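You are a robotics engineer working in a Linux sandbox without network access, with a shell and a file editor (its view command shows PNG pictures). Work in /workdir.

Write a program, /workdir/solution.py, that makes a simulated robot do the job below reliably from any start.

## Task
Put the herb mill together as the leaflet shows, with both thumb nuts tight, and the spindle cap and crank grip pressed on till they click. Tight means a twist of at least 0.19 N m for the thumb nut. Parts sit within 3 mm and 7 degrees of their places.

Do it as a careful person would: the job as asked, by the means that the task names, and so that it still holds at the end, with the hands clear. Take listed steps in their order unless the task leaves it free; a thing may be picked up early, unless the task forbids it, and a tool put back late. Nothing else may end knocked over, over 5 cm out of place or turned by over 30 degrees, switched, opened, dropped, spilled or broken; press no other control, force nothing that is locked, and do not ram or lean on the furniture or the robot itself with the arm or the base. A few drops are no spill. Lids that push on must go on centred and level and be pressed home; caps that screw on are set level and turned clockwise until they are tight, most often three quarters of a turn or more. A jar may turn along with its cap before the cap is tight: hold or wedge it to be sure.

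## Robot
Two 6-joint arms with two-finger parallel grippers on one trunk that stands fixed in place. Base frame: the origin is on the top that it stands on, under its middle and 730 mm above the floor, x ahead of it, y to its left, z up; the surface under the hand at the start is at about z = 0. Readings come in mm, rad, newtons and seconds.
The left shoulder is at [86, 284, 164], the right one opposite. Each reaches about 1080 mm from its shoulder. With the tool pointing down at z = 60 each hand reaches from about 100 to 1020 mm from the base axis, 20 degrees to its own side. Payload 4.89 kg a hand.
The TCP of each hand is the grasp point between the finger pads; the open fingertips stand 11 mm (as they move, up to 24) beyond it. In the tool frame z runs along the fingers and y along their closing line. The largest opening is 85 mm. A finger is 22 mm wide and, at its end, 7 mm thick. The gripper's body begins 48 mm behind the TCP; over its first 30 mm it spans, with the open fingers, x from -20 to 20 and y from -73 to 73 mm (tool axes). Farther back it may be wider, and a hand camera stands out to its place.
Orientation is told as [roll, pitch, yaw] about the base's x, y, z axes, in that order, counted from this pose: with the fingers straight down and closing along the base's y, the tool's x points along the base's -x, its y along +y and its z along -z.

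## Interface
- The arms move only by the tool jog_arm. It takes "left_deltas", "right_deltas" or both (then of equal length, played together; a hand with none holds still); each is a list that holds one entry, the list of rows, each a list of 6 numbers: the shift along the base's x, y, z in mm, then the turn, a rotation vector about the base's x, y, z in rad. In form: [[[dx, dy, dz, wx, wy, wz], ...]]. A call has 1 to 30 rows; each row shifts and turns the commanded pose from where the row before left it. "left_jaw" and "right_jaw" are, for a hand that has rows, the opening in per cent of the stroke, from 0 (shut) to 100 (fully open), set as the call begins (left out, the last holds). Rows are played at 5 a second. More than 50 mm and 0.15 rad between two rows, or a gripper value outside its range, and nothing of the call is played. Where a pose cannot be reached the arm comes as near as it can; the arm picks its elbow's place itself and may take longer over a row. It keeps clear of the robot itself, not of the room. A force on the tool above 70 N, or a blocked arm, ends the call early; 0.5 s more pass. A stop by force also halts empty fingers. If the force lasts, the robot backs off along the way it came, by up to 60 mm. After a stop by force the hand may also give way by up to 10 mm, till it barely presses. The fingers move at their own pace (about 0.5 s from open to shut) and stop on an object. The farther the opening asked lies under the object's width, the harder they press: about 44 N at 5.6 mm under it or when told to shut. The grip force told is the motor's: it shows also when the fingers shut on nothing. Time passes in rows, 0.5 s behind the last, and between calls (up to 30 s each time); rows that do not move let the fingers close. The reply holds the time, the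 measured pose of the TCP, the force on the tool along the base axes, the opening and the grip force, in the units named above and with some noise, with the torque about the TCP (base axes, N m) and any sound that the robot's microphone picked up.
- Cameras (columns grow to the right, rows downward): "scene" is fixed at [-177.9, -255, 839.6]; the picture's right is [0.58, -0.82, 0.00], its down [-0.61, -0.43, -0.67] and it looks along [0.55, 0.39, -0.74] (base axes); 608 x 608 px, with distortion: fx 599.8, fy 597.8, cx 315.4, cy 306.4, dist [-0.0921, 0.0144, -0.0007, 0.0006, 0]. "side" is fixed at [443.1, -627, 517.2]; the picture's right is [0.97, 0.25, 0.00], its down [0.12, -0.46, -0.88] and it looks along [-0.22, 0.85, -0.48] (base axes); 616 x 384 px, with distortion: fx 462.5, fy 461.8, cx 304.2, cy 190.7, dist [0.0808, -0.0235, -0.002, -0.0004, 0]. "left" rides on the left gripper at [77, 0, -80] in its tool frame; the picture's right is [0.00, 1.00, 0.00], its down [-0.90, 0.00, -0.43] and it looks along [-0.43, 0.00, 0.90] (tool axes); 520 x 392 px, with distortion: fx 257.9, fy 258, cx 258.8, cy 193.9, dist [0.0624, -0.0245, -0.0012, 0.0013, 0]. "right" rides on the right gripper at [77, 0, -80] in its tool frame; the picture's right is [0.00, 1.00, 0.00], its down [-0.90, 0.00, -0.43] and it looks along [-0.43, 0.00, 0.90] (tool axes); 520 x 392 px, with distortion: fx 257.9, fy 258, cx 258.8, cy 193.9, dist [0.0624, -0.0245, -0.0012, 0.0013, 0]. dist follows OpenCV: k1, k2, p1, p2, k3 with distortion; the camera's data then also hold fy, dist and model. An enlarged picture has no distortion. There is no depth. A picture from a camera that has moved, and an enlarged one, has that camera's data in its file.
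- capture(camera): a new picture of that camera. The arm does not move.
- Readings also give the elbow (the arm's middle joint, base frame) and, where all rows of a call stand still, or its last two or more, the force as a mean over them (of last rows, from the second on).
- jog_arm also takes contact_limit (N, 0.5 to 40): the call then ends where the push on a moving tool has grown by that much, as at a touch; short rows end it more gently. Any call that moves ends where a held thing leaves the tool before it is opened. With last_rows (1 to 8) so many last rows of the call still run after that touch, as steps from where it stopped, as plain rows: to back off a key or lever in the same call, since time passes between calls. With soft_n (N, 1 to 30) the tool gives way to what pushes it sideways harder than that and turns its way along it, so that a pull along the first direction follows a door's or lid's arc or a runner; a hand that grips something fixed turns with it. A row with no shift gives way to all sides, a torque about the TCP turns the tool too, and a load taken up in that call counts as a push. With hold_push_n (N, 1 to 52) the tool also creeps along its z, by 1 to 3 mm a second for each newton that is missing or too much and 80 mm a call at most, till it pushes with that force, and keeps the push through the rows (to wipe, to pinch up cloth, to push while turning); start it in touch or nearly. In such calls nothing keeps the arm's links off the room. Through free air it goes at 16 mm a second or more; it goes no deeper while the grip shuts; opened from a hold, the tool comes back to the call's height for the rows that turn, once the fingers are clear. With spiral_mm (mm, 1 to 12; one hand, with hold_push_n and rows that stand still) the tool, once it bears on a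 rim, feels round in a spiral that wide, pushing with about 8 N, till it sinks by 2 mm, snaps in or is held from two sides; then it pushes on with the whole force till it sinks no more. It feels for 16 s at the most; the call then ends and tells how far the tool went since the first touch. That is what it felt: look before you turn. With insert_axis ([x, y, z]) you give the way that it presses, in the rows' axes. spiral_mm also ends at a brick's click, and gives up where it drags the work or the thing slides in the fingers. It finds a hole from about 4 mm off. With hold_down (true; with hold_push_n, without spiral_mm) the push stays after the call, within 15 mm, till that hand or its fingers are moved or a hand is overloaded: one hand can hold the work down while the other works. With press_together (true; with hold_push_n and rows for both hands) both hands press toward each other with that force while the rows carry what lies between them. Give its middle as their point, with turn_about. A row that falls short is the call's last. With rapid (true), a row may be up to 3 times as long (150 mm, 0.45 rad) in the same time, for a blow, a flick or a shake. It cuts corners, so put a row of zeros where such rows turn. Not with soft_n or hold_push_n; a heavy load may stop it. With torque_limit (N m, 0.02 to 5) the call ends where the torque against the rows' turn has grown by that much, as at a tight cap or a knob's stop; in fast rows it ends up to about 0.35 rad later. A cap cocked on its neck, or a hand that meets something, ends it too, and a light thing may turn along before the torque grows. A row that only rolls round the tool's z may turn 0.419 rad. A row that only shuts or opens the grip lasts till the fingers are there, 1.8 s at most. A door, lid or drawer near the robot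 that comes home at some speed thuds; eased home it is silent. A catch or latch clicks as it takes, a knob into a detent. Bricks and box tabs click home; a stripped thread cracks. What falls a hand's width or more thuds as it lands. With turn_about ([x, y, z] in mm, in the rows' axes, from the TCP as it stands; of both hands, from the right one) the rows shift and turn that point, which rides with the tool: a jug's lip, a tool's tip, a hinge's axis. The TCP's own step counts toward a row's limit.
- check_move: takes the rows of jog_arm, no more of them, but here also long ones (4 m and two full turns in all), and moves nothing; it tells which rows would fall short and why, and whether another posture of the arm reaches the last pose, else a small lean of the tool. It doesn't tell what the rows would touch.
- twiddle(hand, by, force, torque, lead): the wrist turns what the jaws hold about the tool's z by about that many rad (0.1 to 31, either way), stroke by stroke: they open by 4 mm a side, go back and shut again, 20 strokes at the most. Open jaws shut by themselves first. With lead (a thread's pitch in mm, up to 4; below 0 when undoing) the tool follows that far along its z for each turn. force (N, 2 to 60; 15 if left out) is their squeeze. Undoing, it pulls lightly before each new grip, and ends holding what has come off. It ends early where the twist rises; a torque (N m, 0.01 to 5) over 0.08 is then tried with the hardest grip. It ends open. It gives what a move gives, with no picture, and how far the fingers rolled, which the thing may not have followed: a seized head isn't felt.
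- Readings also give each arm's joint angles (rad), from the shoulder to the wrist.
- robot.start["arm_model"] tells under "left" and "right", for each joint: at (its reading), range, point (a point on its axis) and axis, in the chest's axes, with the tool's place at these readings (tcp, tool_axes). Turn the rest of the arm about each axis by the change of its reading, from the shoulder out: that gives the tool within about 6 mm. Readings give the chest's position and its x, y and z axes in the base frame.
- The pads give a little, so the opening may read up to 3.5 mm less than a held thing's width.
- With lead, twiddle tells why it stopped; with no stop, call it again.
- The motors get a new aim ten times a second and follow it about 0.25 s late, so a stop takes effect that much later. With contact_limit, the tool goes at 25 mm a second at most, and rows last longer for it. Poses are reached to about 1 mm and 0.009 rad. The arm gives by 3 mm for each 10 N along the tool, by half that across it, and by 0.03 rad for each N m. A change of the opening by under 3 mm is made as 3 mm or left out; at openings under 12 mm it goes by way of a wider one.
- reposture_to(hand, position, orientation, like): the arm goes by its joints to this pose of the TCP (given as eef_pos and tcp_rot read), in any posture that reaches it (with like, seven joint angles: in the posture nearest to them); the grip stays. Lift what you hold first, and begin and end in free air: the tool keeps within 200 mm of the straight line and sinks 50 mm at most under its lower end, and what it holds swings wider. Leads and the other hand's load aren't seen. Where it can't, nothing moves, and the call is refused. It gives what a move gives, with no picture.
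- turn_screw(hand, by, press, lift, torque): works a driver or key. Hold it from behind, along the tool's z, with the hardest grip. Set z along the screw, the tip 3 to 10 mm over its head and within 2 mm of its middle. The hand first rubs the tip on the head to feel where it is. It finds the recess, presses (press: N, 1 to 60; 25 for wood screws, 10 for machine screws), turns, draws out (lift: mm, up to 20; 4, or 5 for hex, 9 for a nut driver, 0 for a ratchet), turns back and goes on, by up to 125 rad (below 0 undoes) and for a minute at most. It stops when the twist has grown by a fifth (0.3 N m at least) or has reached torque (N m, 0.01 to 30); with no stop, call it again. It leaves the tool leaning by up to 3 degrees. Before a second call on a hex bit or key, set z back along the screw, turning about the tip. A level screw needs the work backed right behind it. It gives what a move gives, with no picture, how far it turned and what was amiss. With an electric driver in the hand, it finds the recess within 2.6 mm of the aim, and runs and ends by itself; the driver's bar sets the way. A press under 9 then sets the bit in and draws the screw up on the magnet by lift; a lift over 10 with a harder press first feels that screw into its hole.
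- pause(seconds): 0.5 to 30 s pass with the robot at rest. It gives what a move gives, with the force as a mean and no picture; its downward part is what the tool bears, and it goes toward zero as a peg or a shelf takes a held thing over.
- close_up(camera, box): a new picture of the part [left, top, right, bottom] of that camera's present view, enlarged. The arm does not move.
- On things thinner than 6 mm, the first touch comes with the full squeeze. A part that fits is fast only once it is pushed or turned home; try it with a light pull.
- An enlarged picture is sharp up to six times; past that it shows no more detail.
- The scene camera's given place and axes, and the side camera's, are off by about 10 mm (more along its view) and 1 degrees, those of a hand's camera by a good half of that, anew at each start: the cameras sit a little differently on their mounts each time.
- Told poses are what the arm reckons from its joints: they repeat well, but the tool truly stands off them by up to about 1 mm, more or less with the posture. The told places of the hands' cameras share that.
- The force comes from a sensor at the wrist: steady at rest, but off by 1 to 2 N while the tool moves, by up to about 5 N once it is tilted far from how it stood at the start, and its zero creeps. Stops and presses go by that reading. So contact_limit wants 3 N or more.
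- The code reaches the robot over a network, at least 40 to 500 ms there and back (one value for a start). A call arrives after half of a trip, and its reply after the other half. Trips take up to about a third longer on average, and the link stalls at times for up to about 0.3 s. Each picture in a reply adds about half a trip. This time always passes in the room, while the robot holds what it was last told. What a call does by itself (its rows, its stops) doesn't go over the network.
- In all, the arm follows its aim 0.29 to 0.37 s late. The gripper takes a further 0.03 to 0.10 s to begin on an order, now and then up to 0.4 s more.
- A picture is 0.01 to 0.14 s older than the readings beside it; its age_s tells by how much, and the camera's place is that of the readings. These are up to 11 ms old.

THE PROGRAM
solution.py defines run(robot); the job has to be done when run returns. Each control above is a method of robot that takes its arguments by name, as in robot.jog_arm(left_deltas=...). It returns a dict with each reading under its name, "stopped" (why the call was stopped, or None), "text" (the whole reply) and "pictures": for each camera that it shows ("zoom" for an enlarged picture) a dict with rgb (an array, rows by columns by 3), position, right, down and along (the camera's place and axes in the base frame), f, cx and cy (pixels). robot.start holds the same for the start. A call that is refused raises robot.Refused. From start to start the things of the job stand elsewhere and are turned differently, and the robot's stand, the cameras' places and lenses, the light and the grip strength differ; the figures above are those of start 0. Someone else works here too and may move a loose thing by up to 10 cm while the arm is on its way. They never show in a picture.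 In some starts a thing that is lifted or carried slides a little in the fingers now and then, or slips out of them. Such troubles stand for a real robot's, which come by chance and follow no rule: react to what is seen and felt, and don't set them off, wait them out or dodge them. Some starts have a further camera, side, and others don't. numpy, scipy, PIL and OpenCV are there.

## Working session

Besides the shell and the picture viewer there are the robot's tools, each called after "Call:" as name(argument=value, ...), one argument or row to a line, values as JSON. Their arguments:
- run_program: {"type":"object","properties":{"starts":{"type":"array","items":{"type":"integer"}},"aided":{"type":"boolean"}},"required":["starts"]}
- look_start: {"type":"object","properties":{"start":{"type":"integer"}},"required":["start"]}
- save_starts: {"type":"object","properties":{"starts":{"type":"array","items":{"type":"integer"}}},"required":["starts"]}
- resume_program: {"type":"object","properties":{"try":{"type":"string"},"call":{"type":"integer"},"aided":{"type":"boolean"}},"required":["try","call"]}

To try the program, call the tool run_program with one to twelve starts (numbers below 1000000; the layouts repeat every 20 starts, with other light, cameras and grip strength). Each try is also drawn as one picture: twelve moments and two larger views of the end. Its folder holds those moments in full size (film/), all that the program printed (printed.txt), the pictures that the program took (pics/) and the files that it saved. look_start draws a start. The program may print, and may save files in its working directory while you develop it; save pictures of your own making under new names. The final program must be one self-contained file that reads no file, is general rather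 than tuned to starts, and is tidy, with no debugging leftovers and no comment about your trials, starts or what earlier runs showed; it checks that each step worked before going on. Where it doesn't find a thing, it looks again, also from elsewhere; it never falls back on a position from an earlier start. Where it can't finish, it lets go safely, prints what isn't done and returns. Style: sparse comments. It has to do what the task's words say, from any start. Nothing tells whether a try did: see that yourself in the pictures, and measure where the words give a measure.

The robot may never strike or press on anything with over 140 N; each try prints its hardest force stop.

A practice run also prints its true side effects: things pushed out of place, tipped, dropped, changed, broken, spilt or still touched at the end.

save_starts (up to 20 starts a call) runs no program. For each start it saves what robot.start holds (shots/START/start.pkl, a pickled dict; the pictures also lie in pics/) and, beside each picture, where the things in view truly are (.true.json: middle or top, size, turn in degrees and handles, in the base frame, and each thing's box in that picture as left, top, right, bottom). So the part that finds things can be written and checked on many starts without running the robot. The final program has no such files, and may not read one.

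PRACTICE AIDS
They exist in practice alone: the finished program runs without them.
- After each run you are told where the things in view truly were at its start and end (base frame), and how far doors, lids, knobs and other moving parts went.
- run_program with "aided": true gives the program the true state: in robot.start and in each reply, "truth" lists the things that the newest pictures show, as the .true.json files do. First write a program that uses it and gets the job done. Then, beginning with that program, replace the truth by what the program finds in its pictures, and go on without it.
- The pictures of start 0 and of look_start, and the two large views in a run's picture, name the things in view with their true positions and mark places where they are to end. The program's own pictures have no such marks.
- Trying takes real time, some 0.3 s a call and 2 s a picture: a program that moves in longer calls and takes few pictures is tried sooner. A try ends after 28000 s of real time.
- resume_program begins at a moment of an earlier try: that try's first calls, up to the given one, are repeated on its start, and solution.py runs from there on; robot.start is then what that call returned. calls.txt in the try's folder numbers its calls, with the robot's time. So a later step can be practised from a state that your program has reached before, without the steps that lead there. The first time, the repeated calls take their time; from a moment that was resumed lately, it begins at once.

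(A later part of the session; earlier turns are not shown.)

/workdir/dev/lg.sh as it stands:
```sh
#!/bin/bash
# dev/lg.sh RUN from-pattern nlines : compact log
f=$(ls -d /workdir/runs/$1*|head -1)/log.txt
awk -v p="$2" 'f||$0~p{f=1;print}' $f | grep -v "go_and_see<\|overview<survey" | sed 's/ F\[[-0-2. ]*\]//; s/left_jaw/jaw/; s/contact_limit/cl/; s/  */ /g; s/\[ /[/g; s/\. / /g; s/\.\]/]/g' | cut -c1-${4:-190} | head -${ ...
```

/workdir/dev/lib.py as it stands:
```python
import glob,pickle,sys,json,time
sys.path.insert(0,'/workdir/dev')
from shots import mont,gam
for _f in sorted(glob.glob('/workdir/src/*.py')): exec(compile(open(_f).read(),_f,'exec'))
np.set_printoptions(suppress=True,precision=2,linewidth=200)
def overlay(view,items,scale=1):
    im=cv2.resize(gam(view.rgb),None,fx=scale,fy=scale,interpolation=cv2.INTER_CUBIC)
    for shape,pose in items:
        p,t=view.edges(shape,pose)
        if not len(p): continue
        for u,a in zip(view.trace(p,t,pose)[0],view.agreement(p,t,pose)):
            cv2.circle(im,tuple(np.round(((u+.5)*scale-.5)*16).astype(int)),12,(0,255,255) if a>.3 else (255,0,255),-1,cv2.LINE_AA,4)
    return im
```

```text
truly, at the end (base frame, mm): mill housing middle [338.0, 87.0, 52.0], turned -97.0 degrees; catch drawer middle [333.0, 88.0, 29.0], turned -97.0 degrees; spindle middle [351.0, 85.0, 103.0], turned -96.0 degrees; ring burr middle [351.0, 85.0, 75.0], turned 2.0 degrees; hopper middle [352.0, 86.0, 111.0], turned 83.0 degrees; crank middle [348.0, 51.0, 143.0], turned -96.0 degrees; thumb nut middle [343.0, 24.0, 105.0], turned -140.0 degrees; thumb nut middle [358.0, 147.0, 105.0], turned 14.0 degrees; spindle cap middle [169.0, -24.0, 8.0], turned 33.0 degrees; crank grip middle [344.0, 15.0, 153.0], turned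 133.0 degrees; cream mailer left back ear middle [411.0, -425.0, 2.0], turned to 0.0 degrees (shut 90.0, open 0.0); cream mailer back wall middle [413.0, -540.0, 2.0], turned to -0.0 degrees (shut 90.0, open 0.0); cream mailer middle [327.0, -540.0, 2.0], turned -90.0 degrees; cream mailer left outer wall middle [327.0, -417.0, 2.0], turned to -0.0 degrees (shut 90.0, open 0.0); cream mailer left wall top middle [327.0, -385.0, 2.0], turned to 0.0 degrees (shut 90.0, open 0.0); cream mailer left lid wing middle [497.0, -437.0, 2.0], turned to 0.0 degrees (shut 90.0, open 0.0)
truly, parts that move: cream mailer left back ear turns from 90 (shut) to 0 (open) degrees: 0 at the start, 0 to 0 on the way, 0 at the end; cream mailer back wall turns from 90 (shut) to 0 (open) degrees: -0 at the start, -0 to -0 on the way, -0 at the end; cream mailer left outer wall turns from 90 (shut) to 0 (open) degrees: -0 at the start, -0 to -0 on the way, -0 at the end; cream mailer left inner wall turns from 90 (shut) to 0 (open) degrees: 0 at the start, 0 to 0 on the way, 0 at the end; cream mailer left wall top turns from 90 (shut) to 0 (open) degrees: 0 at the start, 0 to 0 on the way, 0 at the end; cream mailer left lid wing turns from 90 (shut) to 0 (open) degrees: 0 at the start, 0 to 0 on the way, 0 at the end
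Trying again: the mill has been moved
Trying again: the mill has been moved
The nut took a twist of 0.35 N m.
The nut took a twist of 0.29 N m.
Trying again: the mill has been moved
Trying again: the grip did not stay on its pin
Trying again: the grip is nowhere to be seen
Trying again: the grip is nowhere to be seen
Trying again: the grip is nowhere to be seen
Trying again: the grip is nowhere to be seen
Trying again: the grip is nowhere to be seen
Stopped while fitting the grip: the grip is nowhere to be seen. Not done: fitting the grip, fitting the cap

start 34: the program ran to its end; ended at 1492 s after 1385 calls; force stops 0; side effects: hm nut1 on the floor; picture: runs/032_start34/film.png
truly, at the start (base frame, mm): mill housing middle [374.0, 90.0, 52.0], turned 34.0 degrees; catch drawer middle [523.0, 420.0, 19.0], turned 50.0 degrees; spindle middle [412.0, 307.0, 59.0], turned -74.0 degrees; burr spring middle [229.0, 230.0, 6.0], turned 126.0 degrees; cone burr middle [136.0, 187.0, 10.0], turned -163.0 degrees; ring burr middle [322.0, 345.0, 15.0], turned -21.0 degrees; hopper middle [394.0, -114.0, 21.0], turned 79.0 degrees; crank middle [117.0, -6.0, 10.0], turned 132.0 degrees; thumb nut middle [227.0, -140.0, 11.0], turned -45.0 degrees; thumb nut middle [157.0, -137.0, 11.0], turned 33.0 degrees; spindle cap middle [218.0, 129.0, 8.0], turned -89.0 degrees; crank grip middle [218.0, -71.0, 16.0], turned 158.0 degrees; leaflet middle [629.0, 100.0, 133.0], turned -90.0 degrees; cornflower tea packet middle [460.0, -272.0, 10.0], turned -90.0 degrees; spindle stand middle [412.0, 307.0, 15.0], turned -74.0 degrees; marigold tea packet middle [360.0, -272.0, 10.0], turned -90.0 degrees
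truly, at the end (base frame, mm): mill housing middle [374.0, 90.0, 52.0], turned 34.0 degrees; catch drawer middle [377.0, 85.0, 29.0], turned 34.0 degrees; spindle middle [367.0, 100.0, 103.0], turned -145.0 degrees; burr spring middle [367.0, 100.0, 72.0], turned 111.0 degrees; cone burr middle [367.0, 99.0, 88.0], turned -169.0 degrees; ring burr middle [367.0, 100.0, 75.0], turned -18.0 degrees; hopper middle [367.0, 100.0, 111.0], turned 34.0 degrees; crank middle [117.0, -6.0, 10.0], turned 132.0 degrees; thumb nut middle [418.0, 135.0, 105.0], turned -57.0 degrees; thumb nut middle [-937.0, -1476.0, -717.0], turned -112.0 degrees; spindle cap middle [218.0, 129.0, 8.0], turned -89.0 degrees; crank grip middle [218.0, -71.0, 16.0], turned 158.0 degrees; cream mailer left back ear middle [411.0, -425.0, 2.0], turned to 0.0 degrees (shut 90.0, open 0.0); cream mailer back wall middle [412.0, -540.0, 2.0], turned to -0.0 degrees (shut 90.0, open 0.0); cream mailer middle [327.0, -540.0, 2.0], turned -90.0 degrees; cream mailer left outer wall middle [327.0, -418.0, 2.0], turned to -0.0 degrees (shut 90.0, open 0.0)
truly, parts that move: cream mailer left back ear turns from 90 (shut) to 0 (open) degrees: 0 at the start, 0 to 0 on the way, 0 at the end; cream mailer back wall turns from 90 (shut) to 0 (open) degrees: -0 at the start, -0 to -0 on the way, -0 at the end; cream mailer left outer wall turns from 90 (shut) to 0 (open) degrees: -0 at the start, -0 to -0 on the way, -0 at the end; cream mailer left inner wall turns from 90 (shut) to 0 (open) degrees: 0 at the start, 0 to 0 on the way, 0 at the end; cream mailer left lid wing turns from 90 (shut) to 0 (open) degrees: 0 at the start, 0 to 0 on the way, 0 at the end
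The nut took a twist of 0.29 N m.
Trying again: the nut slipped out of the fingers
Trying again: the nut is nowhere to be seen
Trying again: the nut is nowhere to be seen
Trying again: the nut is nowhere to be seen
Trying again: the nut is nowhere to be seen
Trying again: the nut is nowhere to be seen
Stopped while fitting the nut: the nut is nowhere to be seen. Not done: fitting the nut, fitting the crank, fitting the grip, fitting the cap

start 42: the program ran to its end; ended at 1048 s after 655 calls; force stops 0; side effects: none; picture: runs/032_start42/film.png
truly, at the start (base frame, mm): mill housing middle [274.0, 108.0, 52.0], turned 27.0 degrees; catch drawer middle [311.0, 356.0, 19.0], turned -116.0 degrees; spindle middle [428.0, 149.0, 59.0], turned -101.0 degrees; burr spring middle [479.0, 423.0, 6.0], turned -150.0 degrees; cone burr middle [294.0, -55.0, 10.0], turned 125.0 degrees; ring burr middle [386.0, 257.0, 15.0], turned 75.0 degrees; hopper middle [443.0, -77.0, 21.0], turned 92.0 degrees; crank middle [154.0, -112.0, 10.0], turned 85.0 degrees; thumb nut middle [312.0, 245.0, 11.0], turned 164.0 degrees; thumb nut middle [378.0, -96.0, 11.0], turned -107.0 degrees; spindle cap middle [103.0, -31.0, 8.0], turned -46.0 degrees; crank grip middle [458.0, 38.0, 16.0], turned -54.0 degrees; leaflet middle [628.0, 100.0, 133.0], turned -90.0 degrees; spindle stand middle [428.0, 149.0, 15.0], turned -101.0 degrees; cornflower tea packet middle [460.0, -272.0, 10.0], turned -90.0 degrees; marigold tea packet middle [360.0, -272.0, 10.0], turned -90.0 degrees
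truly, at the end (base frame, mm): mill housing middle [297.0, 73.0, 52.0], turned 27.0 degrees; catch drawer middle [299.0, 68.0, 29.0], turned 27.0 degrees; spindle middle [291.0, 85.0, 103.0], turned -63.0 degrees; burr spring middle [291.0, 84.0, 72.0], turned -163.0 degrees; cone burr middle [291.0, 84.0, 88.0], turned 97.0 degrees; ring burr middle [291.0, 84.0, 75.0], turned 72.0 degrees; hopper middle [291.0, 85.0, 111.0], turned 27.0 degrees; crank middle [322.0, 101.0, 144.0], turned 28.0 degrees; thumb nut middle [346.0, 112.0, 105.0], turned 117.0 degrees; thumb nut middle [236.0, 55.0, 105.0], turned -138.0 degrees; spindle cap middle [292.0, 85.0, 156.0], turned -139.0 degrees; crank grip middle [355.0, 118.0, 153.0], turned -59.0 degrees; cream mailer left back ear middle [411.0, -425.0, 2.0], turned to 0.0 degrees (shut 90.0, open 0.0); cream mailer back wall middle [412.0, -540.0, 2.0], turned to -0.0 degrees (shut 90.0, open 0.0); cream mailer middle [327.0, -540.0, 2.0], turned -90.0 degrees; cream mailer left outer wall middle [327.0, -418.0, 2.0], turned to -0.0 degrees (shut 90.0, open 0.0)
truly, parts that move: cream mailer left back ear turns from 90 (shut) to 0 (open) degrees: 0 at the start, 0 to 0 on the way, 0 at the end; cream mailer back wall turns from 90 (shut) to 0 (open) degrees: -0 at the start, -0 to -0 on the way, -0 at the end; cream mailer left outer wall turns from 90 (shut) to 0 (open) degrees: -0 at the start, -0 to -0 on the way, -0 at the end; cream mailer left inner wall turns from 90 (shut) to 0 (open) degrees: 0 at the start, 0 to 0 on the way, 0 at the end
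The nut took a twist of 0.35 N m.
The nut took a twist of 0.36 N m.
The herb mill is together.

start 25: the program ran to its end; ended at 1152 s after 571 calls; force stops 0; side effects: none; picture: runs/032_start25/film.png
truly, at the start (base frame, mm): mill housing middle [378.0, 100.0, 52.0], turned -90.0 degrees; catch drawer middle [142.0, 242.0, 19.0], turned -144.0 degrees; spindle middle [452.0, 249.0, 59.0], turned -82.0 degrees; burr spring middle [344.0, 233.0, 6.0], turned -52.0 degrees; cone burr middle [190.0, 99.0, 10.0], turned 39.0 degrees; ring burr middle [368.0, 295.0, 15.0], turned 40.0 degrees; hopper middle [411.0, -80.0, 21.0], turned 91.0 degrees; crank middle [204.0, -63.0, 10.0], turned -41.0 degrees; thumb nut middle [332.0, -209.0, 11.0], turned 150.0 degrees; thumb nut middle [229.0, 185.0, 11.0], turned 87.0 degrees; spindle cap middle [303.0, -27.0, 8.0], turned 68.0 degrees; crank grip middle [226.0, 43.0, 16.0], turned -145.0 degrees; spindle stand middle [452.0, 249.0, 15.0], turned -82.0 degrees; leaflet middle [623.0, 39.0, 133.0], turned -88.0 degrees; cornflower tea packet middle [460.0, -272.0, 10.0], turned -90.0 degrees; marigold tea packet middle [360.0, -272.0, 10.0], turned -90.0 degrees
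truly, at the end (base frame, mm): mill housing middle [377.0, 101.0, 52.0], turned -90.0 degrees; catch drawer middle [372.0, 101.0, 29.0], turned -90.0 degrees; spindle middle [390.0, 100.0, 103.0], turned -90.0 degrees; burr spring middle [390.0, 101.0, 72.0], turned -53.0 degrees; cone burr middle [390.0, 101.0, 88.0], turned 41.0 degrees; ring burr middle [390.0, 100.0, 75.0], turned 42.0 degrees; hopper middle [390.0, 101.0, 111.0], turned 90.0 degrees; crank middle [390.0, 66.0, 144.0], turned -90.0 degrees; thumb nut middle [390.0, 39.0, 105.0], turned 123.0 degrees; thumb nut middle [390.0, 163.0, 105.0], turned 61.0 degrees; spindle cap middle [391.0, 100.0, 156.0], turned 68.0 degrees; crank grip middle [390.0, 29.0, 153.0], turned -144.0 degrees; cream mailer left back ear middle [411.0, -425.0, 2.0], turned to 0.0 degrees (shut 90.0, open 0.0); cream mailer back wall middle [413.0, -540.0, 2.0], turned to -0.0 degrees (shut 90.0, open 0.0); cream mailer middle [327.0, -540.0, 2.0], turned -90.0 degrees; cream mailer left outer wall middle [327.0, -417.0, 2.0], turned to -0.0 degrees (shut 90.0, open 0.0)
truly, parts that move: cream mailer left back ear turns from 90 (shut) to 0 (open) degrees: 0 at the start, 0 to 0 on the way, 0 at the end; cream mailer back wall turns from 90 (shut) to 0 (open) degrees: -0 at the start, -0 to -0 on the way, -0 at the end; cream mailer left outer wall turns from 90 (shut) to 0 (open) degrees: -0 at the start, -0 to -0 on the way, -0 at the end; cream mailer left inner wall turns from 90 (shut) to 0 (open) degrees: 0 at the start, 0 to 0 on the way, 0 at the end; cream mailer left wall top turns from 90 (shut) to 0 (open) degrees: 0 at the start, 0 to 0 on the way, 0 at the end
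The nut took a twist of 0.32 N m.
The nut took a twist of 0.31 N m.
The herb mill is together.

start 26: the program ran to its end; ended at 1123 s after 631 calls; force stops 0; side effects: none; picture: runs/032_start26/film.png
truly, at the start (base frame, mm): mill housing middle [343.0, 179.0, 52.0], turned -94.0 degrees; catch drawer middle [387.0, 441.0, 19.0], turned 18.0 degrees; spindle middle [364.0, 327.0, 59.0], turned -62.0 degrees; burr spring middle [233.0, 117.0, 6.0], turned -133.0 degrees; cone burr middle [236.0, 213.0, 10.0], turned 178.0 degrees; ring burr middle [130.0, 154.0, 15.0], turned 84.0 degrees; hopper middle [409.0, -2.0, 21.0], turned -88.0 degrees; crank middle [132.0, -25.0, 10.0], turned -116.0 degrees; thumb nut middle [463.0, 187.0, 11.0], turned 20.0 degrees; thumb nut middle [204.0, -3.0, 11.0], turned -53.0 degrees; spindle cap middle [255.0, 14.0, 8.0], turned 52.0 degrees; crank grip middle [501.0, -159.0, 16.0], turned 109.0 degrees; spindle stand middle [364.0, 327.0, 15.0], turned -62.0 degrees; leaflet middle [619.0, 168.0, 133.0], turned -87.0 degrees; cornflower tea packet middle [460.0, -222.0, 10.0], turned -90.0 degrees; marigold tea packet middle [360.0, -222.0, 10.0], turned -90.0 degrees
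truly, at the end (base frame, mm): mill housing middle [343.0, 179.0, 52.0], turned -94.0 degrees; catch drawer middle [337.0, 178.0, 29.0], turned -94.0 degrees; spindle middle [355.0, 177.0, 103.0], turned -94.0 degrees; burr spring middle [355.0, 178.0, 72.0], turned -151.0 degrees; cone burr middle [355.0, 177.0, 88.0], turned 155.0 degrees; ring burr middle [356.0, 177.0, 75.0], turned 125.0 degrees; hopper middle [356.0, 177.0, 111.0], turned -95.0 degrees; crank middle [353.0, 142.0, 144.0], turned -94.0 degrees; thumb nut middle [360.0, 239.0, 105.0], turned -24.0 degrees; thumb nut middle [350.0, 116.0, 105.0], turned -114.0 degrees; spindle cap middle [356.0, 176.0, 156.0], turned 48.0 degrees; crank grip middle [351.0, 106.0, 153.0], turned 104.0 degrees; cream mailer back wall middle [412.0, -490.0, 2.0], turned to -0.0 degrees (shut 90.0, open 0.0); cream mailer middle [327.0, -490.0, 2.0], turned -90.0 degrees; cream mailer left back ear middle [411.0, -375.0, 2.0], turned to 0.0 degrees (shut 90.0, open 0.0); cream mailer lid middle [496.0, -490.0, 2.0], turned to -0.0 degrees (shut 90.0, open 0.0)
truly, parts that move: cream mailer back wall turns from 90 (shut) to 0 (open) degrees: -0 at the start, -0 to -0 on the way, -0 at the end; cream mailer left back ear turns from 90 (shut) to 0 (open) degrees: 0 at the start, 0 to 0 on the way, 0 at the end; cream mailer lid turns from 90 (shut) to 0 (open) degrees: -0 at the start, -0 to -0 on the way, -0 at the end; cream mailer left lid wing turns from 90 (shut) to 0 (open) degrees: 0 at the start, 0 to 0 on the way, 0 at the end; cream mailer left inner wall turns from 90 (shut) to 0 (open) degrees: 0 at the start, 0 to 0 on the way, 0 at the end
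The nut took a twist of 0.25 N m.
The nut took a twist of 0.20 N m.
The herb mill is together.

start 28: the program ran to its end; ended at 1896 s after 1579 calls; force stops 0; side effects: none; picture: runs/032_start28/film.png
truly, at the start (base frame, mm): mill housing middle [399.0, 31.0, 52.0], turned -87.0 degrees; catch drawer middle [251.0, 283.0, 19.0], turned 86.0 degrees; spindle middle [340.0, 163.0, 59.0], turned -94.0 degrees; burr spring middle [338.0, 270.0, 6.0], turned 172.0 degrees; cone burr middle [244.0, -15.0, 10.0], turned 118.0 degrees; ring burr middle [505.0, 387.0, 15.0], turned -178.0 degrees; hopper middle [566.0, -193.0, 21.0], turned -178.0 degrees; crank middle [168.0, 111.0, 10.0], turned 111.0 degrees; thumb nut middle [443.0, -110.0, 11.0], turned 15.0 degrees; thumb nut middle [258.0, 50.0, 11.0], turned -168.0 degrees; spindle cap middle [166.0, -41.0, 8.0], turned 33.0 degrees; crank grip middle [276.0, -132.0, 16.0], turned 81.0 degrees; cornflower tea packet middle [460.0, -272.0, 10.0], turned -90.0 degrees; leaflet middle [615.0, 121.0, 133.0], turned -95.0 degrees; leaflet middle [680.0, -540.0, 148.0], turned -90.0 degrees; marigold tea packet middle [360.0, -272.0, 10.0], turned -90.0 degrees
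truly, at the end (base frame, mm): mill housing middle [398.0, 30.0, 52.0], turned -87.0 degrees; catch drawer middle [391.0, 29.0, 29.0], turned -87.0 degrees; spindle middle [411.0, 30.0, 103.0], turned -64.0 degrees; burr spring middle [410.0, 30.0, 72.0], turned 160.0 degrees; cone burr middle [411.0, 30.0, 88.0], turned 129.0 degrees; ring burr middle [411.0, 30.0, 75.0], turned -171.0 degrees; hopper middle [411.0, 31.0, 111.0], turned 93.0 degrees; crank middle [427.0, -1.0, 143.0], turned -64.0 degrees; thumb nut middle [414.0, -31.0, 105.0], turned -116.0 degrees; thumb nut middle [408.0, 92.0, 105.0], turned 39.0 degrees; spindle cap middle [166.0, -41.0, 8.0], turned 33.0 degrees; crank grip middle [297.0, -160.0, 13.0], turned -40.0 degrees; cream mailer left back ear middle [411.0, -425.0, 2.0], turned to 0.0 degrees (shut 90.0, open 0.0); cream mailer back wall middle [412.0, -540.0, 2.0], turned to -0.0 degrees (shut 90.0, open 0.0); cream mailer middle [327.0, -540.0, 2.0], turned -90.0 degrees; cream mailer left outer wall middle [327.0, -418.0, 2.0], turned to -0.0 degrees (shut 90.0, open 0.0)
truly, parts that move: cream mailer left back ear turns from 90 (shut) to 0 (open) degrees: 0 at the start, 0 to 0 on the way, 0 at the end; cream mailer back wall turns from 90 (shut) to 0 (open) degrees: -0 at the start, -0 to -0 on the way, -0 at the end; cream mailer left outer wall turns from 90 (shut) to 0 (open) degrees: -0 at the start, -0 to -0 on the way, -0 at the end; cream mailer left lid wing turns from 90 (shut) to 0 (open) degrees: 0 at the start, 0 to 0 on the way, 0 at the end; cream mailer left inner wall turns from 90 (shut) to 0 (open) degrees: 0 at the start, 0 to 0 on the way, 0 at the end
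Trying again: the ring slipped out of the fingers
Trying again: the mill has been moved
Trying again: the left hand has no free way
Trying again: it did not check out
Trying again: the hopper slipped out of the fingers
Trying again: the mill has been moved
The nut took a twist of 0.26 N m.
The nut took a twist of 0.24 N m.
Trying again: the spindle's top is not where it should be
Trying again: the mill has been moved
Trying again: the grip did not stay on its pin
Trying again: the grip is nowhere to be seen
Trying again: the grip is nowhere to be seen
Trying again: the grip is nowhere to be seen
Trying again: the grip is nowhere to be seen
Stopped while fitting the grip: the grip is nowhere to be seen. Not done: fitting the grip, fitting the cap
```

```bash
cd /workdir; cat dev/l2.sh dev/f.sh; for s in 43 34 28 58 31; do echo "--- $s"; grep -n "left the tool\|!! .*slipped" runs/032_start$s/log.txt | grep -v "!! \(slip_on\|screw_on\|clear_site\|press_on\|slide_in\|bring_out\)" | cut -c1-260; done
```

```text
#!/bin/bash
/workdir/dev/lg.sh "$1" "$2" 3000 ${4:-170} | grep -v "settle<\|follow<travel<overview\|follow<travel<go_and" | head -${3:-80}
#!/bin/bash
# dev/f.sh RUN from to
sed -n "$2,$3p" /workdir/runs/$1/log.txt | grep -v "settle<\|follow<travel<overview\|go_and_see<" | sed 's/ F\[[-0-2. ]*\]//; s/left_jaw/jaw/; s/contact_limit/cl/; s/  */ /g; s/\[ /[/g; s/\. / /g; s/\.\]/]/g; s/stopped in row [0-9]* (left hand)://' | cut -c1-${4:-160}
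--- 43
99:#83 t114 follow<travel<set_down l [162.2 -11.8  86.5] [ 0. 35. 60.] w0.0 g18 F[-2. -0. -2.]   stopped in row 11 (left hand): the held thing left the tool; the commanded pose is now the measured one
101:!! set_down: the nut slipped out of the fingers
--- 34
521:#449 t676 follow<travel<approach l [226.3 -49.6 121. ] [ 0.  0. 32.] w0.0 g20 F[-1. -1.  0.]   stopped in row 6 (left hand): the held thing left the tool; the commanded pose is now the measured one
--- 28
123:#176 t190 follow<travel<set_down l [440.  282.7  68.9] [ -0.  15. -90.] w0.0 g20 F[0. 0. 0.]   stopped in row 10 (left hand): the held thing left the tool; the commanded pose is now the measured one
125:!! set_down: the ring slipped out of the fingers
487:#491 t628 rise<lift<fetch l [ 562.9 -194.7   77.3] [ -0.   0. -73.] w17.7 g4 F[ 1.  1. -1.]   stopped in row 4 (left hand): the held thing left the tool; the commanded pose is now the measured one
--- 58
274:#236 t368 follow<travel<approach l [180.8 -27.9  98.1] [ -0.   0. -21.] w0.0 g26 F[ 0. -0.  0.]   stopped in row 5 (left hand): the held thing left the tool; the commanded pose is now the measured one
889:#759 t1298 set_opening<regrip<screw_on l [130.9 237.7 140.9] [ 0.  0. 39.] w0.0 g26 F[-0.  0.  2.]  left_jaw=0 stopped in row 2 (left hand): the held thing left the tool; the commanded pose is now the measured one
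986:#841 t1417 follow<travel<approach l [332.5  93.9 146.7] [-0.  0. 37.] w0.0 g26 F[-0. -0.  0.]   stopped in row 5 (left hand): the held thing left the tool; the commanded pose is now the measured one
1148:#973 t1590 follow<travel<approach l [392.5 203.  103.5] [  0.  -0. -91.] w0.0 g26 F[-0. -0.  0.]   stopped in row 4 (left hand): the held thing left the tool; the commanded pose is now the measured one
--- 31
320:#269 t381 rise<lift<fetch l [281.3 269.5  69.4] [ -0.  -0. 135.] w6.3 g4 F[ 1. -0.  0.]   stopped in row 4 (left hand): the held thing left the tool; the commanded pose is now the measured one
```

```bash
cd /workdir; dev/f.sh 032_start43 90 104 200; echo; dev/f.sh 032_start34 512 530 200; echo; dev/f.sh 032_start58 1140 1160 200; echo; for d in runs/029* runs/03*; do n=$(grep -c "stopped in row.*left the tool" $d/log.txt); echo -n "$(basename $d | sed 's/_start/:/')=$n "; done
```

```text
#76 t105 follow<take<lift l [88.6 82 57.2] [0 35 -0] w40.7 g0 jaw=47.9 
 fit32 take<lift nut q0.69 d[0.4 0.3 0 0 0 0 ] at [78.9 81.9 0 ] yaw 0.0
#78 t107 take<lift<bring_out l [88.4 82.1 26.9] [0 35 -0] w40.7 g0 cl=7 
#79 t108 set_opening<take<lift l [88.4 82.2 27 ] [0 35 -0] w24.4 g28 jaw=0 
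#80 t110 rise<lift<bring_out l [88 82.6 66.4] [0 35 -0] w24.4 g28 
 TRUTH nut [78.0, 83.0, 51.0] yaw 18.0 tilt 1 z [39.0, 62.0]
 fit33 check_hold<lift nut q0.67 d[0.4 -0.1 -0 0 0 0 ] at [78.4 82.7 39.7] yaw -0.1
 fit34 check_hold<lift nut q0.71 d[0.3 -0.1 10.4 0 0 0 ] at [78.3 82.7 40.1] yaw -0.1
== set_down 
#83 t114 follow<travel<set_down l [162.2 -11.8 86.5] [0 35 60] w0.0 g18  the held thing left the tool; the commanded pose is now the measured one
 TRUTH nut [146.0, 30.0, 13.0] yaw 166.0 tilt 90 z [-2.0, 27.0]
!! set_down: the nut slipped out of the fingers
!! bring_out: the nut slipped out of the fingers
!! clear_site: the nut slipped out of the fingers
#84 t116 rise<back_off<run l [162.2 -11.8 86.5] [0 35 60] w0.0 g19 

 fit117 inspect<see nut q0.69 d[-0.1 0.1 0 0 0 0 ] at [157.9 -136.8 0 ] yaw 0.0
#442 t669 follow<take<lift l [158.1 -136.6 57.5] [0 -0 30] w40.8 g0 jaw=47.9 
 fit118 take<lift nut q0.72 d[-0.2 0 0 0 0 0 ] at [157.7 -136.8 0 ] yaw 0.0
#444 t671 take<lift<fetch l [158.2 -136.6 27.9] [0 -0 30] w40.8 g0 cl=7 
#445 t672 set_opening<take<lift l [158.2 -136.6 28.1] [0 -0 30] w24.8 g33 jaw=0 
#446 t674 rise<lift<fetch l [158.3 -136.6 67.5] [0 -0 30] w24.8 g34 
 TRUTH nut [157.0, -137.0, 51.0] yaw 33.0 tilt 0 z [39.0, 62.0]
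 fit119 check_hold<lift nut q0.75 d[0.1 -0.1 -0.2 -0 0 0 ] at [158.1 -137 39.2] yaw 0.0
 fit120 check_hold<lift nut q0.75 d[0.1 -0 9.8 -0 0 0 ] at [158.1 -137 39.1] yaw 0.0
#449 t676 follow<travel<approach l [226.3 -49.6 121 ] [0 0 32] w0.0 g20  the held thing left the tool; the commanded pose is now the measured one
 TRUTH nut [67.0, -135.0, 13.0] yaw -163.0 tilt 90 z [-5.0, 30.0]
!! screw_on: the nut slipped out of the fingers
#450 t677 rise<back_off<fit l [226.3 -49.9 121.1] [0 0 32] w0.0 g21 
 TRUTH nut [-29.0, -165.0, 13.0] yaw 17.0 tilt 90 z [-5.0, 30.0]
== screw_on nut
 TRUTH nut [-37.0, -167.0, 13.0] yaw 17.0 tilt 90 z [-2.0, 27.0]
 TRUTH nut [-734.0, -981.0, -717.0] yaw 68.0 tilt 90 z [-732.0, -702.0]
#453 t683 overview<find<fetch l [226.3 -85.9 195 ] [-0 25 -90] w85.2 g0 

#969 t1586 set_opening<take<lift l [439.1 189.1 27.3] [0 -0 -90] w20.1 g31 jaw=0 
#970 t1588 rise<lift<fetch l [438.7 189.1 67.7] [0 -0 -90] w20.1 g32 
 TRUTH cap [439.0, 189.0, 48.0] yaw 113.0 tilt 0 z [40.0, 55.0]
 fit215 check_hold<lift cap q0.78 d[0 -0.2 0.4 0 0 0 ] at [438.6 188.2 40.9] yaw -0.1
 fit216 check_hold<lift cap q0.76 d[0 -0 10.6 0 0 0 ] at [438.6 188.3 41.1] yaw -0.1
#973 t1590 follow<travel<approach l [392.5 203 103.5] [0 -0 -91] w0.0 g26  the held thing left the tool; the commanded pose is now the measured one
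 TRUTH cap [354.0, 158.0, 10.0] yaw 139.0 tilt 87 z [-4.0, 24.0]
!! press_on: the cap slipped out of the fingers
#974 t1591 rise<back_off<fit l [392.6 202.9 103.6] [0 -0 -91] w0.0 g25 
 TRUTH cap [356.0, 157.0, 10.0] yaw 137.0 tilt 90 z [-4.0, 24.0]
== press_on cap
#977 t1594 overview<find<fetch l [392.4 165.9 195.8] [0 25 -90] w85.1 g0 
 candidates cap 0.61@356,154 0.39@362,191 0.29@276,318 0.28@358,170
#983 t1599 follow<travel<go_and_see l [355.9 77.5 70.4] [0 0 -90] w85.1 g0 jaw=100 
 fit218 inspect<identify cap q0.30 d[-0.3 2.3 0 0 0 0 ] at [355.4 156.1 0 ] yaw 0.0
 fit219 inspect<identify nut q0.16 d[-2.8 -3 0 0 0 0 ] at [352.6 153.1 0 ] yaw 0.0

029:13=0 029:20=1 029:3=0 029:4=0 030:1=0 030:10=0 030:2=0 030:23=1 030:33=0 030:5=0 030:7=0 030:8=0 031:11=0 031:12=0 031:14=0 031:17=0 031:19=0 031:21=0 031:22=0 031:29=0 031:35=0 031:38=0 031:53=0 031:56=0 032:24=0 032:25=0 032:26=0 032:27=0 032:28=2 032:30=0 032:31=1 032:34=1 032:42=0 032:43=1 032:58=4 032:73=0 
```

```bash
cd /workdir; grep -n "check_mill" runs/032_start2[78]/log.txt | cut -c1-170; grep -n "^==\|^!!" runs/032_start27/log.txt | sed -n 1,200p | tr '\n' ' ' | cut -c1-2200
```

```text
runs/032_start27/log.txt:190:   fit60 check_mill<approach housing q0.79 d[0.7 4.7 0.  0.  0.  0. ] at [356.7  85.5   0. ] yaw -97.2
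runs/032_start27/log.txt:191:#162 t228 rise<check_mill<approach l [226.8 102.8  83.1] [  0.  -0. 173.] w56.0 g35 F[-0. -0. -0.]   
runs/032_start27/log.txt:195:#165 t232 go_and_see<measure_mill<check_mill l [309.1  76.  175.8] [  -0.   20. -167.] w56.0 g34 F[ 1. -1.  0.]   
runs/032_start27/log.txt:196:   fit61 measure_mill<check_mill housing q0.73 d[-0.2  6.1  0.   0.   0.  -0. ] at [358.1  86.2   0. ] yaw -97.3
runs/032_start27/log.txt:204:   fit64 check_mill<approach housing q0.89 d[ 1.2 -0.3  0.   0.   0.   0.1] at [357.7  85.    0. ] yaw -97.1
runs/032_start27/log.txt:246:   fit74 check_mill<approach housing q0.79 d[-0.7  0.4  0.   0.   0.   0. ] at [352.9  86.6   0. ] yaw -97.3
runs/032_start27/log.txt:283:   fit84 check_mill<approach housing q0.83 d[-1.4  0.8  0.   0.   0.   0. ] at [353.7  87.8   0. ] yaw -97.3
runs/032_start27/log.txt:319:   fit95 check_mill<approach housing q0.83 d[ 1.2 -0.8  0.   0.   0.   0. ] at [352.7  86.7   0. ] yaw -97.3
runs/032_start27/log.txt:355:   fit106 check_mill<approach housing q0.81 d[ 0.1 -0.1  0.   0.   0.   0. ] at [352.7  86.5   0. ] yaw -97.3
runs/032_start27/log.txt:392:   fit117 check_mill<approach housing q0.78 d[ 0.2 -0.1  0.   0.   0.   0.1] at [352.8  86.5   0. ] yaw -97.2
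runs/032_start27/log.txt:398:   fit118 check_mill<lower housing q0.79 d[0.3 0.1 0.  0.  0.  0. ] at [352.9  86.4   0. ] yaw -97.3
runs/032_start27/log.txt:435:   fit129 check_mill<approach housing q0.82 d[ 3.4  1.2  0.   0.   0.  -0.1] at [351.8  86.2   0. ] yaw -96.7
runs/032_start27/log.txt:436:#369 t498 rise<check_mill<approach l [343.7  27.2 157. ] [ 0.  0. 54.] w25.0 g35 F[ 0. -1. -1.]   
runs/032_start27/log.txt:440:#372 t502 go_and_see<measure_mill<check_mill l [378.7 125.7 175.6] [ 0. 20. 54.] w25.0 g35 F[-0.  0. -2.]   
runs/032_start27/log.txt:441:   fit130 measure_mill<check_mill housing q0.85 d[3.5 1.1 0.  0.  0.  0.1] at [351.7  86.1   0. ] yaw -96.5
runs/032_start27/log.txt:442:   fit131 measure_mill<check_mill spindle q0.88 d[-0.  -0.  -0.1 -0.3 -0.  -0.5] at [351.7  86.1  47.9] yaw -96.8
runs/032_start27/log.txt:450:   fit134 check_mill<approach housing q0.87 d[-0.6 -0.2  0.   0.   0.  -0.2] at [351.6  86.7   0. ] yaw -96.7
runs/032_start27/log.txt:453:   fit135 check_mill<lower housing q0.87 d[-0.4  0.2  0.   0.   0.  -0.2] at [351.9  86.5   0. ] yaw -96.7
runs/032_start27/log.txt:561:   fit146 check_mill<approach housing q0.92 d[ 0.1  0.3  0.   0.   0.  -0.1] at [353.1  84.7   0. ] yaw -96.9
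runs/032_start27/log.txt:705:   fit157 check_mill<approach housing q0.85 d[-3.7  2.8  0.   0.   0.  -0.2] at [353.6  88.3   0. ] yaw -97.1
runs/032_start27/log.txt:706:#578 t988 rise<check_mill<approach l [351.6  86.5 208.1] [ -0.   0. -99.] w22.1 g34 F[ 1. -1. -2.]   
runs/032_start27/log.txt:710:#581 t991 go_and_see<measure_mill<check_mill l [343.6  40.  174.5] [  0.  20. -99.] w22.1 g35 F[ 2. -1. -1.]   
runs/032_start27/log.txt:711:   fit158 measure_mill<check_mill housing q0.86 d[-4.4  2.7  0.   0.   0.  -0.3] at [353.5  89.    0. ] yaw -97.1
runs/032_start27/log.txt:712:   fit159 measure_mill<check_mill spindle q0.92 d[ 0.   0.  -0.  -0.3 -0.   0. ] at [353.5  89.   48. ] yaw -97.0
runs/032_start27/log.txt:720:   fit162 check_mill<approach housing q0.87 d[0.1 0.3 0.  0.  0.  0.3] at [353.8  88.9   0. ] yaw -96.9
runs/032_start27/log.txt:726:   fit163 check_mill<lower housing q0.86 d[0.1 0.2 0.  0.  0.  0.3] at [353.7  88.8   0. ] yaw -96.9
runs/032_start27/log.txt:760:   fit174 check_mill<approach housing q0.90 d[ 0.4 -1.7  0.   0.   0.   0.1] at [351.7  88.9   0. ] yaw -97.0
runs/032_start27/log.txt:767:   fit175 check_mill<lower housing q0.89 d[ 0.4 -1.5  0.   0.   0.   0.1] at [351.9  88.8   0. ] yaw -97.0
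runs/032_start28/log.txt:227:   fit56 check_mill<approach housing q0.81 d[-0.5 -3.5  0.   0.   0.   0.1] at [404.8  30.8   0. ] yaw -87.2
runs/032_start28/log.txt:228:#267 t304 rise<check_mill<approach l [281.6  26.2  81.5] [   0.    0. -177.] w56.1 g24 F[ 0.  0. -1.]   
runs/032_start28/log.txt:232:#270 t307 go_and_see<measure_mill<check_mill l [331.4  27.4 196.6] [   0.    0. -177.] w56.1 g24 F[-0.  0. -1.]   
runs/032_start28/log.txt:233:   fit57 measure_mill<check_mill housing q0.80 d[-0.3 -3.   0.   0.   0.   0. ] at [405.3  30.6   0. ] yaw -87.2
runs/032_start28/log.txt:265:   fit64 check_mill<approach housing q0.89 d[-0.4 -0.8  0.   0.   0.   0. ] at [404.5  30.9   0. ] yaw -87.2
runs/032_start28/log.txt:307:   fit74 check_mill<approach housing q0.83 d[-0.8 -0.1  0.   0.   0.   0. ] at [410.8  31.8   0. ] yaw -87.2
runs/032_start28/log.txt:340:   fit83 check_mill<approach housing q0.84 d[-0.5 -0.1  0.   0.   0.  -0. ] at [410.9  31.2   0. ] yaw -87.2
runs/032_start28/log.txt:346:   fit84 check_mill<lower housing q0.84 d[-0.3 -0.   0.   0.   0.   0. ] at [411.   30.9   0. ] yaw -87.2
runs/032_start28/log.txt:349:   fit85 check_mill<lower housing q0.85 d[-0.3 -0.1  0.   0.   0.   0. ] at [410.9  30.9   0. ] yaw -87.2
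runs/032_start28/log.txt:353:   fit86 check_mill<lower housing q0.84 d[-0.5 -0.   0.   0.   0.   0. ] at [410.9  31.2   0. ] yaw -87.2
runs/032_start28/log.txt:386:   fit96 check_mill<approach housing q0.84 d[-0.1 -0.3  0.   0.   0.   0. ] at [410.8  31.2   0. ] yaw -87.2
runs/032_start28/log.txt:392:   fit97 check_mill<lower housing q0.85 d[-0.1 -0.3  0.   0.   0.   0. ] at [410.9  31.1   0. ] yaw -87.2
runs/032_start28/log.txt:425:   fit108 check_mill<approach housing q0.80 d[ 0.5 -0.5  0.   0.   0.  -0. ] at [410.6  30.5   0. ] yaw -87.2
runs/032_start28/log.txt:457:   fit119 check_mill<approach housing q0.83 d[ 0.1 -0.2  0.   0.   0.   0. ] at [410.8  31.1   0. ] yaw -87.2
runs/032_start28/log.txt:511:   fit133 check_mill<approach housing q0.82 d[ 0.2 -0.3  0.   0.   0.  -0. ] at [410.9  31.    0. ] yaw -87.3
runs/032_start28/log.txt:545:   fit144 check_mill<approach housing q0.74 d[-2.6 -1.9  0.   0.   0.  -0.1] at [409.2  33.8   0. ] yaw -87.4
runs/032_start28/log.txt:546:#547 t693 rise<check_mill<approach l [414.  -30.2 157.6] [ 0. -0. 63.] w24.1 g24 F[ 0. -0. -1.]   
runs/032_start28/log.txt:550:#550 t697 go_and_see<measure_mill<check_mill l [487.8  35.2 196.9] [ 0. -0.  3.] w24.1 g24 F[-0. -0. -0.]   
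runs/032_start28/log.txt:551:   fit145 measure_mill<check_mill housing q0.74 d[ 0.1 -0.3  0.   0.   0.   0.1] at [410.8  31.2   0. ] yaw -87.2
runs/032_start28/log.txt:552:   fit146 measure_mill<check_mill spindle q0.86 d[-0.   0.  -0.  -0.2  0.   0.2] at [410.9  31.2  48. ] yaw -73.6
runs/032_start28/log.txt:560:   fit149 check_mill<approach housing q0.65 d[ 2.3 -0.8  0.   0.   0.  -0.2] at [410.1  28.8   0. ] yaw -87.4
runs/032_start28/log.txt:687:   fit160 check_mill<approach housing q0.70 d[ 1.8 -0.9  0.   0.   0.  -0.1] at [410.3  28.7   0. ] yaw -87.3
runs/032_start28/log.txt:817:   fit171 check_mill<approach housing q0.71 d[-1.6 -4.1  0.   0.   0.   0. ] at [406.7  32.1   0. ] yaw -87.2
runs/032_start28/log.txt:818:#772 t1211 rise<check_mill<approach l [409.9  31.8 210.3] [ -0.  -0. 108.] w22.1 g24 F[ 0.  0. -1.]   
runs/032_start28/log.txt:822:#775 t1214 go_and_see<measure_mill<check_mill l [396.4  72.5 220.8] [  0.  20. 108.] w22.1 g24 F[ 1.  0. -1.]   
runs/032_start28/log.txt:823:   fit172 measure_mill<check_mill housing q0.63 d[-0.5 -3.4  0.   0.   0.  -0. ] at [407.5  31.    0. ] yaw -87.2
runs/032_start28/log.txt:824:   fit173 measure_mill<check_mill spindle q0.00 d[-0. -0.  0.  0.  0.  0.] at [407.5  31.   48. ] yaw -74.6
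runs/032_start28/log.txt:832:   fit176 check_mill<approach housing q0.76 d[-1.3 -0.8  0.   0.   0.   0.1] at [406.7  32.2   0. ] yaw -87.1
runs/032_start28/log.txt:838:   fit177 check_mill<lower housing q0.75 d[-1.3 -0.7  0.   0.   0.   0. ] at [406.8  32.2   0. ] yaw -87.2
runs/032_start28/log.txt:872:   fit188 check_mill<approach housing q0.75 d[-2.8 -0.8  0.   0.   0.  -0. ] at [406.7  32.9   0. ] yaw -87.2
runs/032_start28/log.txt:873:#816 t1258 rise<check_mill<approach l [426.5 -37.4 217.1] [ -0.   0. 108.] w25.5 g23 F[ 0. -0. -1.]   
runs/032_start28/log.txt:879:#820 t1268 go_and_see<measure_mill<check_mill l [331.9  18.8 195.7] [   0.    0. -172.] w25.5 g23 F[1. 0. 0.]   
runs/032_start28/log.txt:880:   fit189 measure_mill<check_mill housing q0.68 d[ 0.3 -2.5  0.   0.   0.  -0. ] at [405.2  29.8   0. ] yaw -87.3
runs/032_start28/log.txt:890:   fit192 check_mill<approach housing q0.78 d[ 0.2 -0.   0.   0.   0.  -0. ] at [405.2  29.6   0. ] yaw -87.3
18:== survey  70:== clear_site  77:== choose_site  89:== bring_out ring 102:== set_down  112:== bring_out drawer 124:== set_down  134:== bring_out cone 144:== set_down  154:== bring_out spring 167:== set_down  174:== slide_in drawer 197:!! slide_in: the mill has been moved 199:== slide_in drawer 221:== is_seated drawer 230:== slip_on spindle 254:== is_seated spindle 263:== slip_on spring 292:== is_seated spring 302:== slip_on cone 329:== is_seated cone 339:== slip_on ring 363:== is_seated ring 373:== slip_on hopper 409:== is_seated hopper 419:== screw_on nut 443:!! screw_on: the mill has been moved 445:== screw_on nut 531:== is_seated nut 541:== screw_on nut 676:== is_seated nut 686:== slip_on crank 713:!! slip_on: the mill has been moved 715:== slip_on crank 732:== is_seated crank 742:== pinch_on grip 743:== slip_on grip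 775:== is_seated grip 784:!! pinch_on: the grip did not stay on its pin 786:== is_seated grip 795:== pinch_on grip 796:== slip_on grip 805:== sweep  832:== sweep  864:!! slip_on: the grip is nowhere to be seen 865:!! pinch_on: the grip is nowhere to be seen 867:== is_seated grip 876:== pinch_on grip 877:== slip_on grip 891:== sweep  918:== sweep  950:!! slip_on: the grip is nowhere to be seen 951:!! pinch_on: the grip is nowhere to be seen 953:== is_seated grip 962:== pinch_on grip 963:== slip_on grip 978:== sweep  1006:== sweep  1038:!! slip_on: the grip is nowhere to be seen 1039:!! pinch_on: the grip is nowhere to be seen 1041:== pinch_on grip 1042:== slip_on grip 1058:== sweep  1086:== sweep  1118:!! slip_on: the grip is nowhere to be seen 1119:!! pinch_on: the grip is nowhere to be seen 1121:== pinch_on grip 1122:== slip_on grip 1132:== sweep  1159:== sweep  1197:!! slip_on: the grip is nowhere to be seen 1198:!! pinch_on: the grip is nowhere to be seen 1200:== stand_clear  
```

```bash
cd /workdir; ls runs/032_start27/pics | head -12; cat runs/032_start27/pics/002_zoom.json 2>/dev/null | head -c 600; echo; head -8 runs/032_start27/calls.txt | cut -c1-200; cat dev/cal7.py | head -40; cat dev/fits.py
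```

```text
000_left.json
000_left.png
000_right.json
000_right.png
000_scene.json
000_scene.png
000_side.json
000_side.png
002_zoom.json
002_zoom.png
003_zoom.json
003_zoom.png
{"position": [373.0, 329.9, 390.0], "right": [-0.0001, 1.0, -0.0002], "down": [0.9029, 0.0003, 0.43], "along": [0.43, -0.0001, -0.9029], "f": 264.7, "cx": 259.7, "cy": 193.1, "age_s": 0.034}
1 1.3 s jog_arm
2 1.5 s close_up
3 1.8 s close_up
4 3.3 s jog_arm
5 3.4 s close_up
6 3.8 s close_up
7 4.1 s close_up
8 4.3 s close_up
from vis0 import *
S=pickle.load(open('runs/004_start2/shots.pkl','rb'));cam=pickle.load(open('dev/cam4.pkl','rb'))
M=lambda x,p: inv(campose(x,p))@flat(x['X'],x['Y'],x['yaw'],0)
def hopper(x):
    s=Shape();a,b,c,d=x['a'],x['b'],x['c'],x['d'];H=x['H']
    o=[(a,-d),(a,d),(c,b),(-c,b),(-a,d),(-a,-d),(-c,-b),(c,-b)];s.poly(o,x['t'],8);s.poly(o,0,8);s.box(-c,c,-b,b,0,x['t']);s.box(-a,a,-d,d,0,x['t'])
    for g in(-1,1):
        s.circle(x['hr'],x['t'],(g*x['sx'],0),16)
        for k in(-1,1): s.line([g*10,k*x['bw'],H],[g*26,k*x['bw'],H],6)
    for k in('R','Ri','bo','bi'): s.circle(x[k],H)
    s.lathe([(x['r0'],x['t']),(x['R'],x['z1']),(x['R'],H)]);s.circle(x['r0'],x['t']);s.circle(x['R'],x['z1'])
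    return s
def nut(x):
    s=Shape();s.circle(x['R'],x['H']);s.circle(x['ri'],x['H']);s.circle(x['R'],x['z1']);s.circle(x['r0'],0);s.lathe([(x['R'],x['z1']),(x['R'],x['H'])]);s.lathe([(x['r0'],0),(x['r0'],x['z1'])]);return s
def cone(x):
    s=Shape();s.circle(x['rt'],x['H'],n=70);s.circle(x['ri'],x['H'],n=70);s.circle(x['R'],0,n=70);s.lathe([(x['R'],0),(x['R'],x['z1']),(x['rt'],x['H'])]);return s
def grip(x):
    s=Shape();pr=[(x['r0'],0),(x['r1'],x['z1']),(x['r2'],x['z2']),(x['r3'],x['H'])]
    for r,z in pr: s.circle(r,z)
    s.lathe(pr);return s
def crank(x):
    s=Shape();s.circle(x['R'],x['H']);s.circle(x['R'],0);s.lathe([(x['R'],0),(x['R'],x['H'])]);q=x['q'];s.rect(-q,q,-q,q,x['H'],4)
    s.rect(x['x0'],x['x1'],-x['b'],x['b'],x['t']);s.rect(x['x0'],x['x1'],-x['b'],x['b'],0);s.box(x['x0'],x['x1'],-x['b'],x['b'],0,x['t'])
    s.circle(x['pt'],x['ph'],(x['px'],0),12);s.lathe([(x['pr'],x['t']),(x['pr'],x['ph']-1)],(x['px'],0));return s
def ring(x):
    s=Shape();s.circle(x['R'],x['H']);s.circle(x['ri'],x['H']);s.circle(x['R'],0);s.lathe([(x['R'],0),(x['R'],x['H'])]);return s
def drawer(x):
    s=Shape();a=x['a'];s.rect(-a,a,x['y0'],x['y1'],x['h']);s.rect(-x['ai'],x['ai'],x['yi0'],x['yi1'],x['h']);s.rect(-a,a,x['y0'],x['y1'],0);s.box(-a,a,0,x['y1'],0,x['h'])
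    f=x['f'];s.rect(-f,f,x['yf'],0,x['H']);s.rect(-f,f,x['yf'],0,0);s.box(-f,f,x['yf'],0,0,x['H'])
    for g in(-1,1): s.line([g*x['kr'],x['k0'],x['kz']],[g*x['kr'],x['k1'],x['kz']],5)
    return s
def stand(x):
    s=Shape();a=x['a'];s.rect(-a,a,-a,a,x['h']);s.rect(-a,a,-a,a,0);s.box(-a,a,-a,a,0,x['h']);s.circle(x['hr'],x['h'],n=16)
    s.lathe([(x['r'],x['h']),(x['r'],x['zs'])]);s.circle(x['r'],x['zs'],n=24);q=x['q'];s.rect(-q,q,-q,q,x['H'],5);s.box(-q,q,-q,q,x['zs'],x['H'])
    return s
def spring(x):
    s=Shape();s.circle(x['R'],x['H']);s.circle(x['ri'],x['H']);s.circle(x['R'],1);s.lathe([(x['R'],1),(x['R'],x['H'])]);return s
def cs(a): return np.array([np.cos(np.radians(a)),np.sin(np.radians(a))])
c=np.array([154,-112])-34*cs(85)*(1);d=np.array([311,356])+(-53+26)*cs(-116+90)
J=dict(hopper=(hopper,['hopper'],dict(X=443,Y=-77,yaw=92,a=74,b=27,c=60,d=13,H=42,t=4,hr=4,sx=62,bw=4,R=30,Ri=27,bo=10,bi=4.5,r0=21,z1=30)),
"""python3 dev/fits.py RUN ncols scale idx... : fitted outlines of logged fits"""
from lib import *
def fits(run): return pickle.load(open(run+'/fits.pkl','rb'))
def unpack(p):
    bl=[(P,SHAPES[k] if isinstance(k,str) else fingers_shape(2*(abs(k)-3.7))) for P,k in p['blockers']]
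    return View(dict(p,rgb=cv2.imdecode(p['jpg'],1)),p['pose'],bl)
if __name__=='__main__':
    S=fits(sys.argv[1]);ims=[];lab=[]
    for a in sys.argv[4:]:
        raw=a.endswith('r');s=S[int(a.rstrip('r'))]
        for p in s['views']: ims.append(overlay(unpack(p),[] if raw else [(SHAPES[s['kind']],s['pose'])]));lab.append(a+' '+s['tag'])
    mont(ims,int(sys.argv[2]),'/workdir/v/m.png',lab,float(sys.argv[3]))
```

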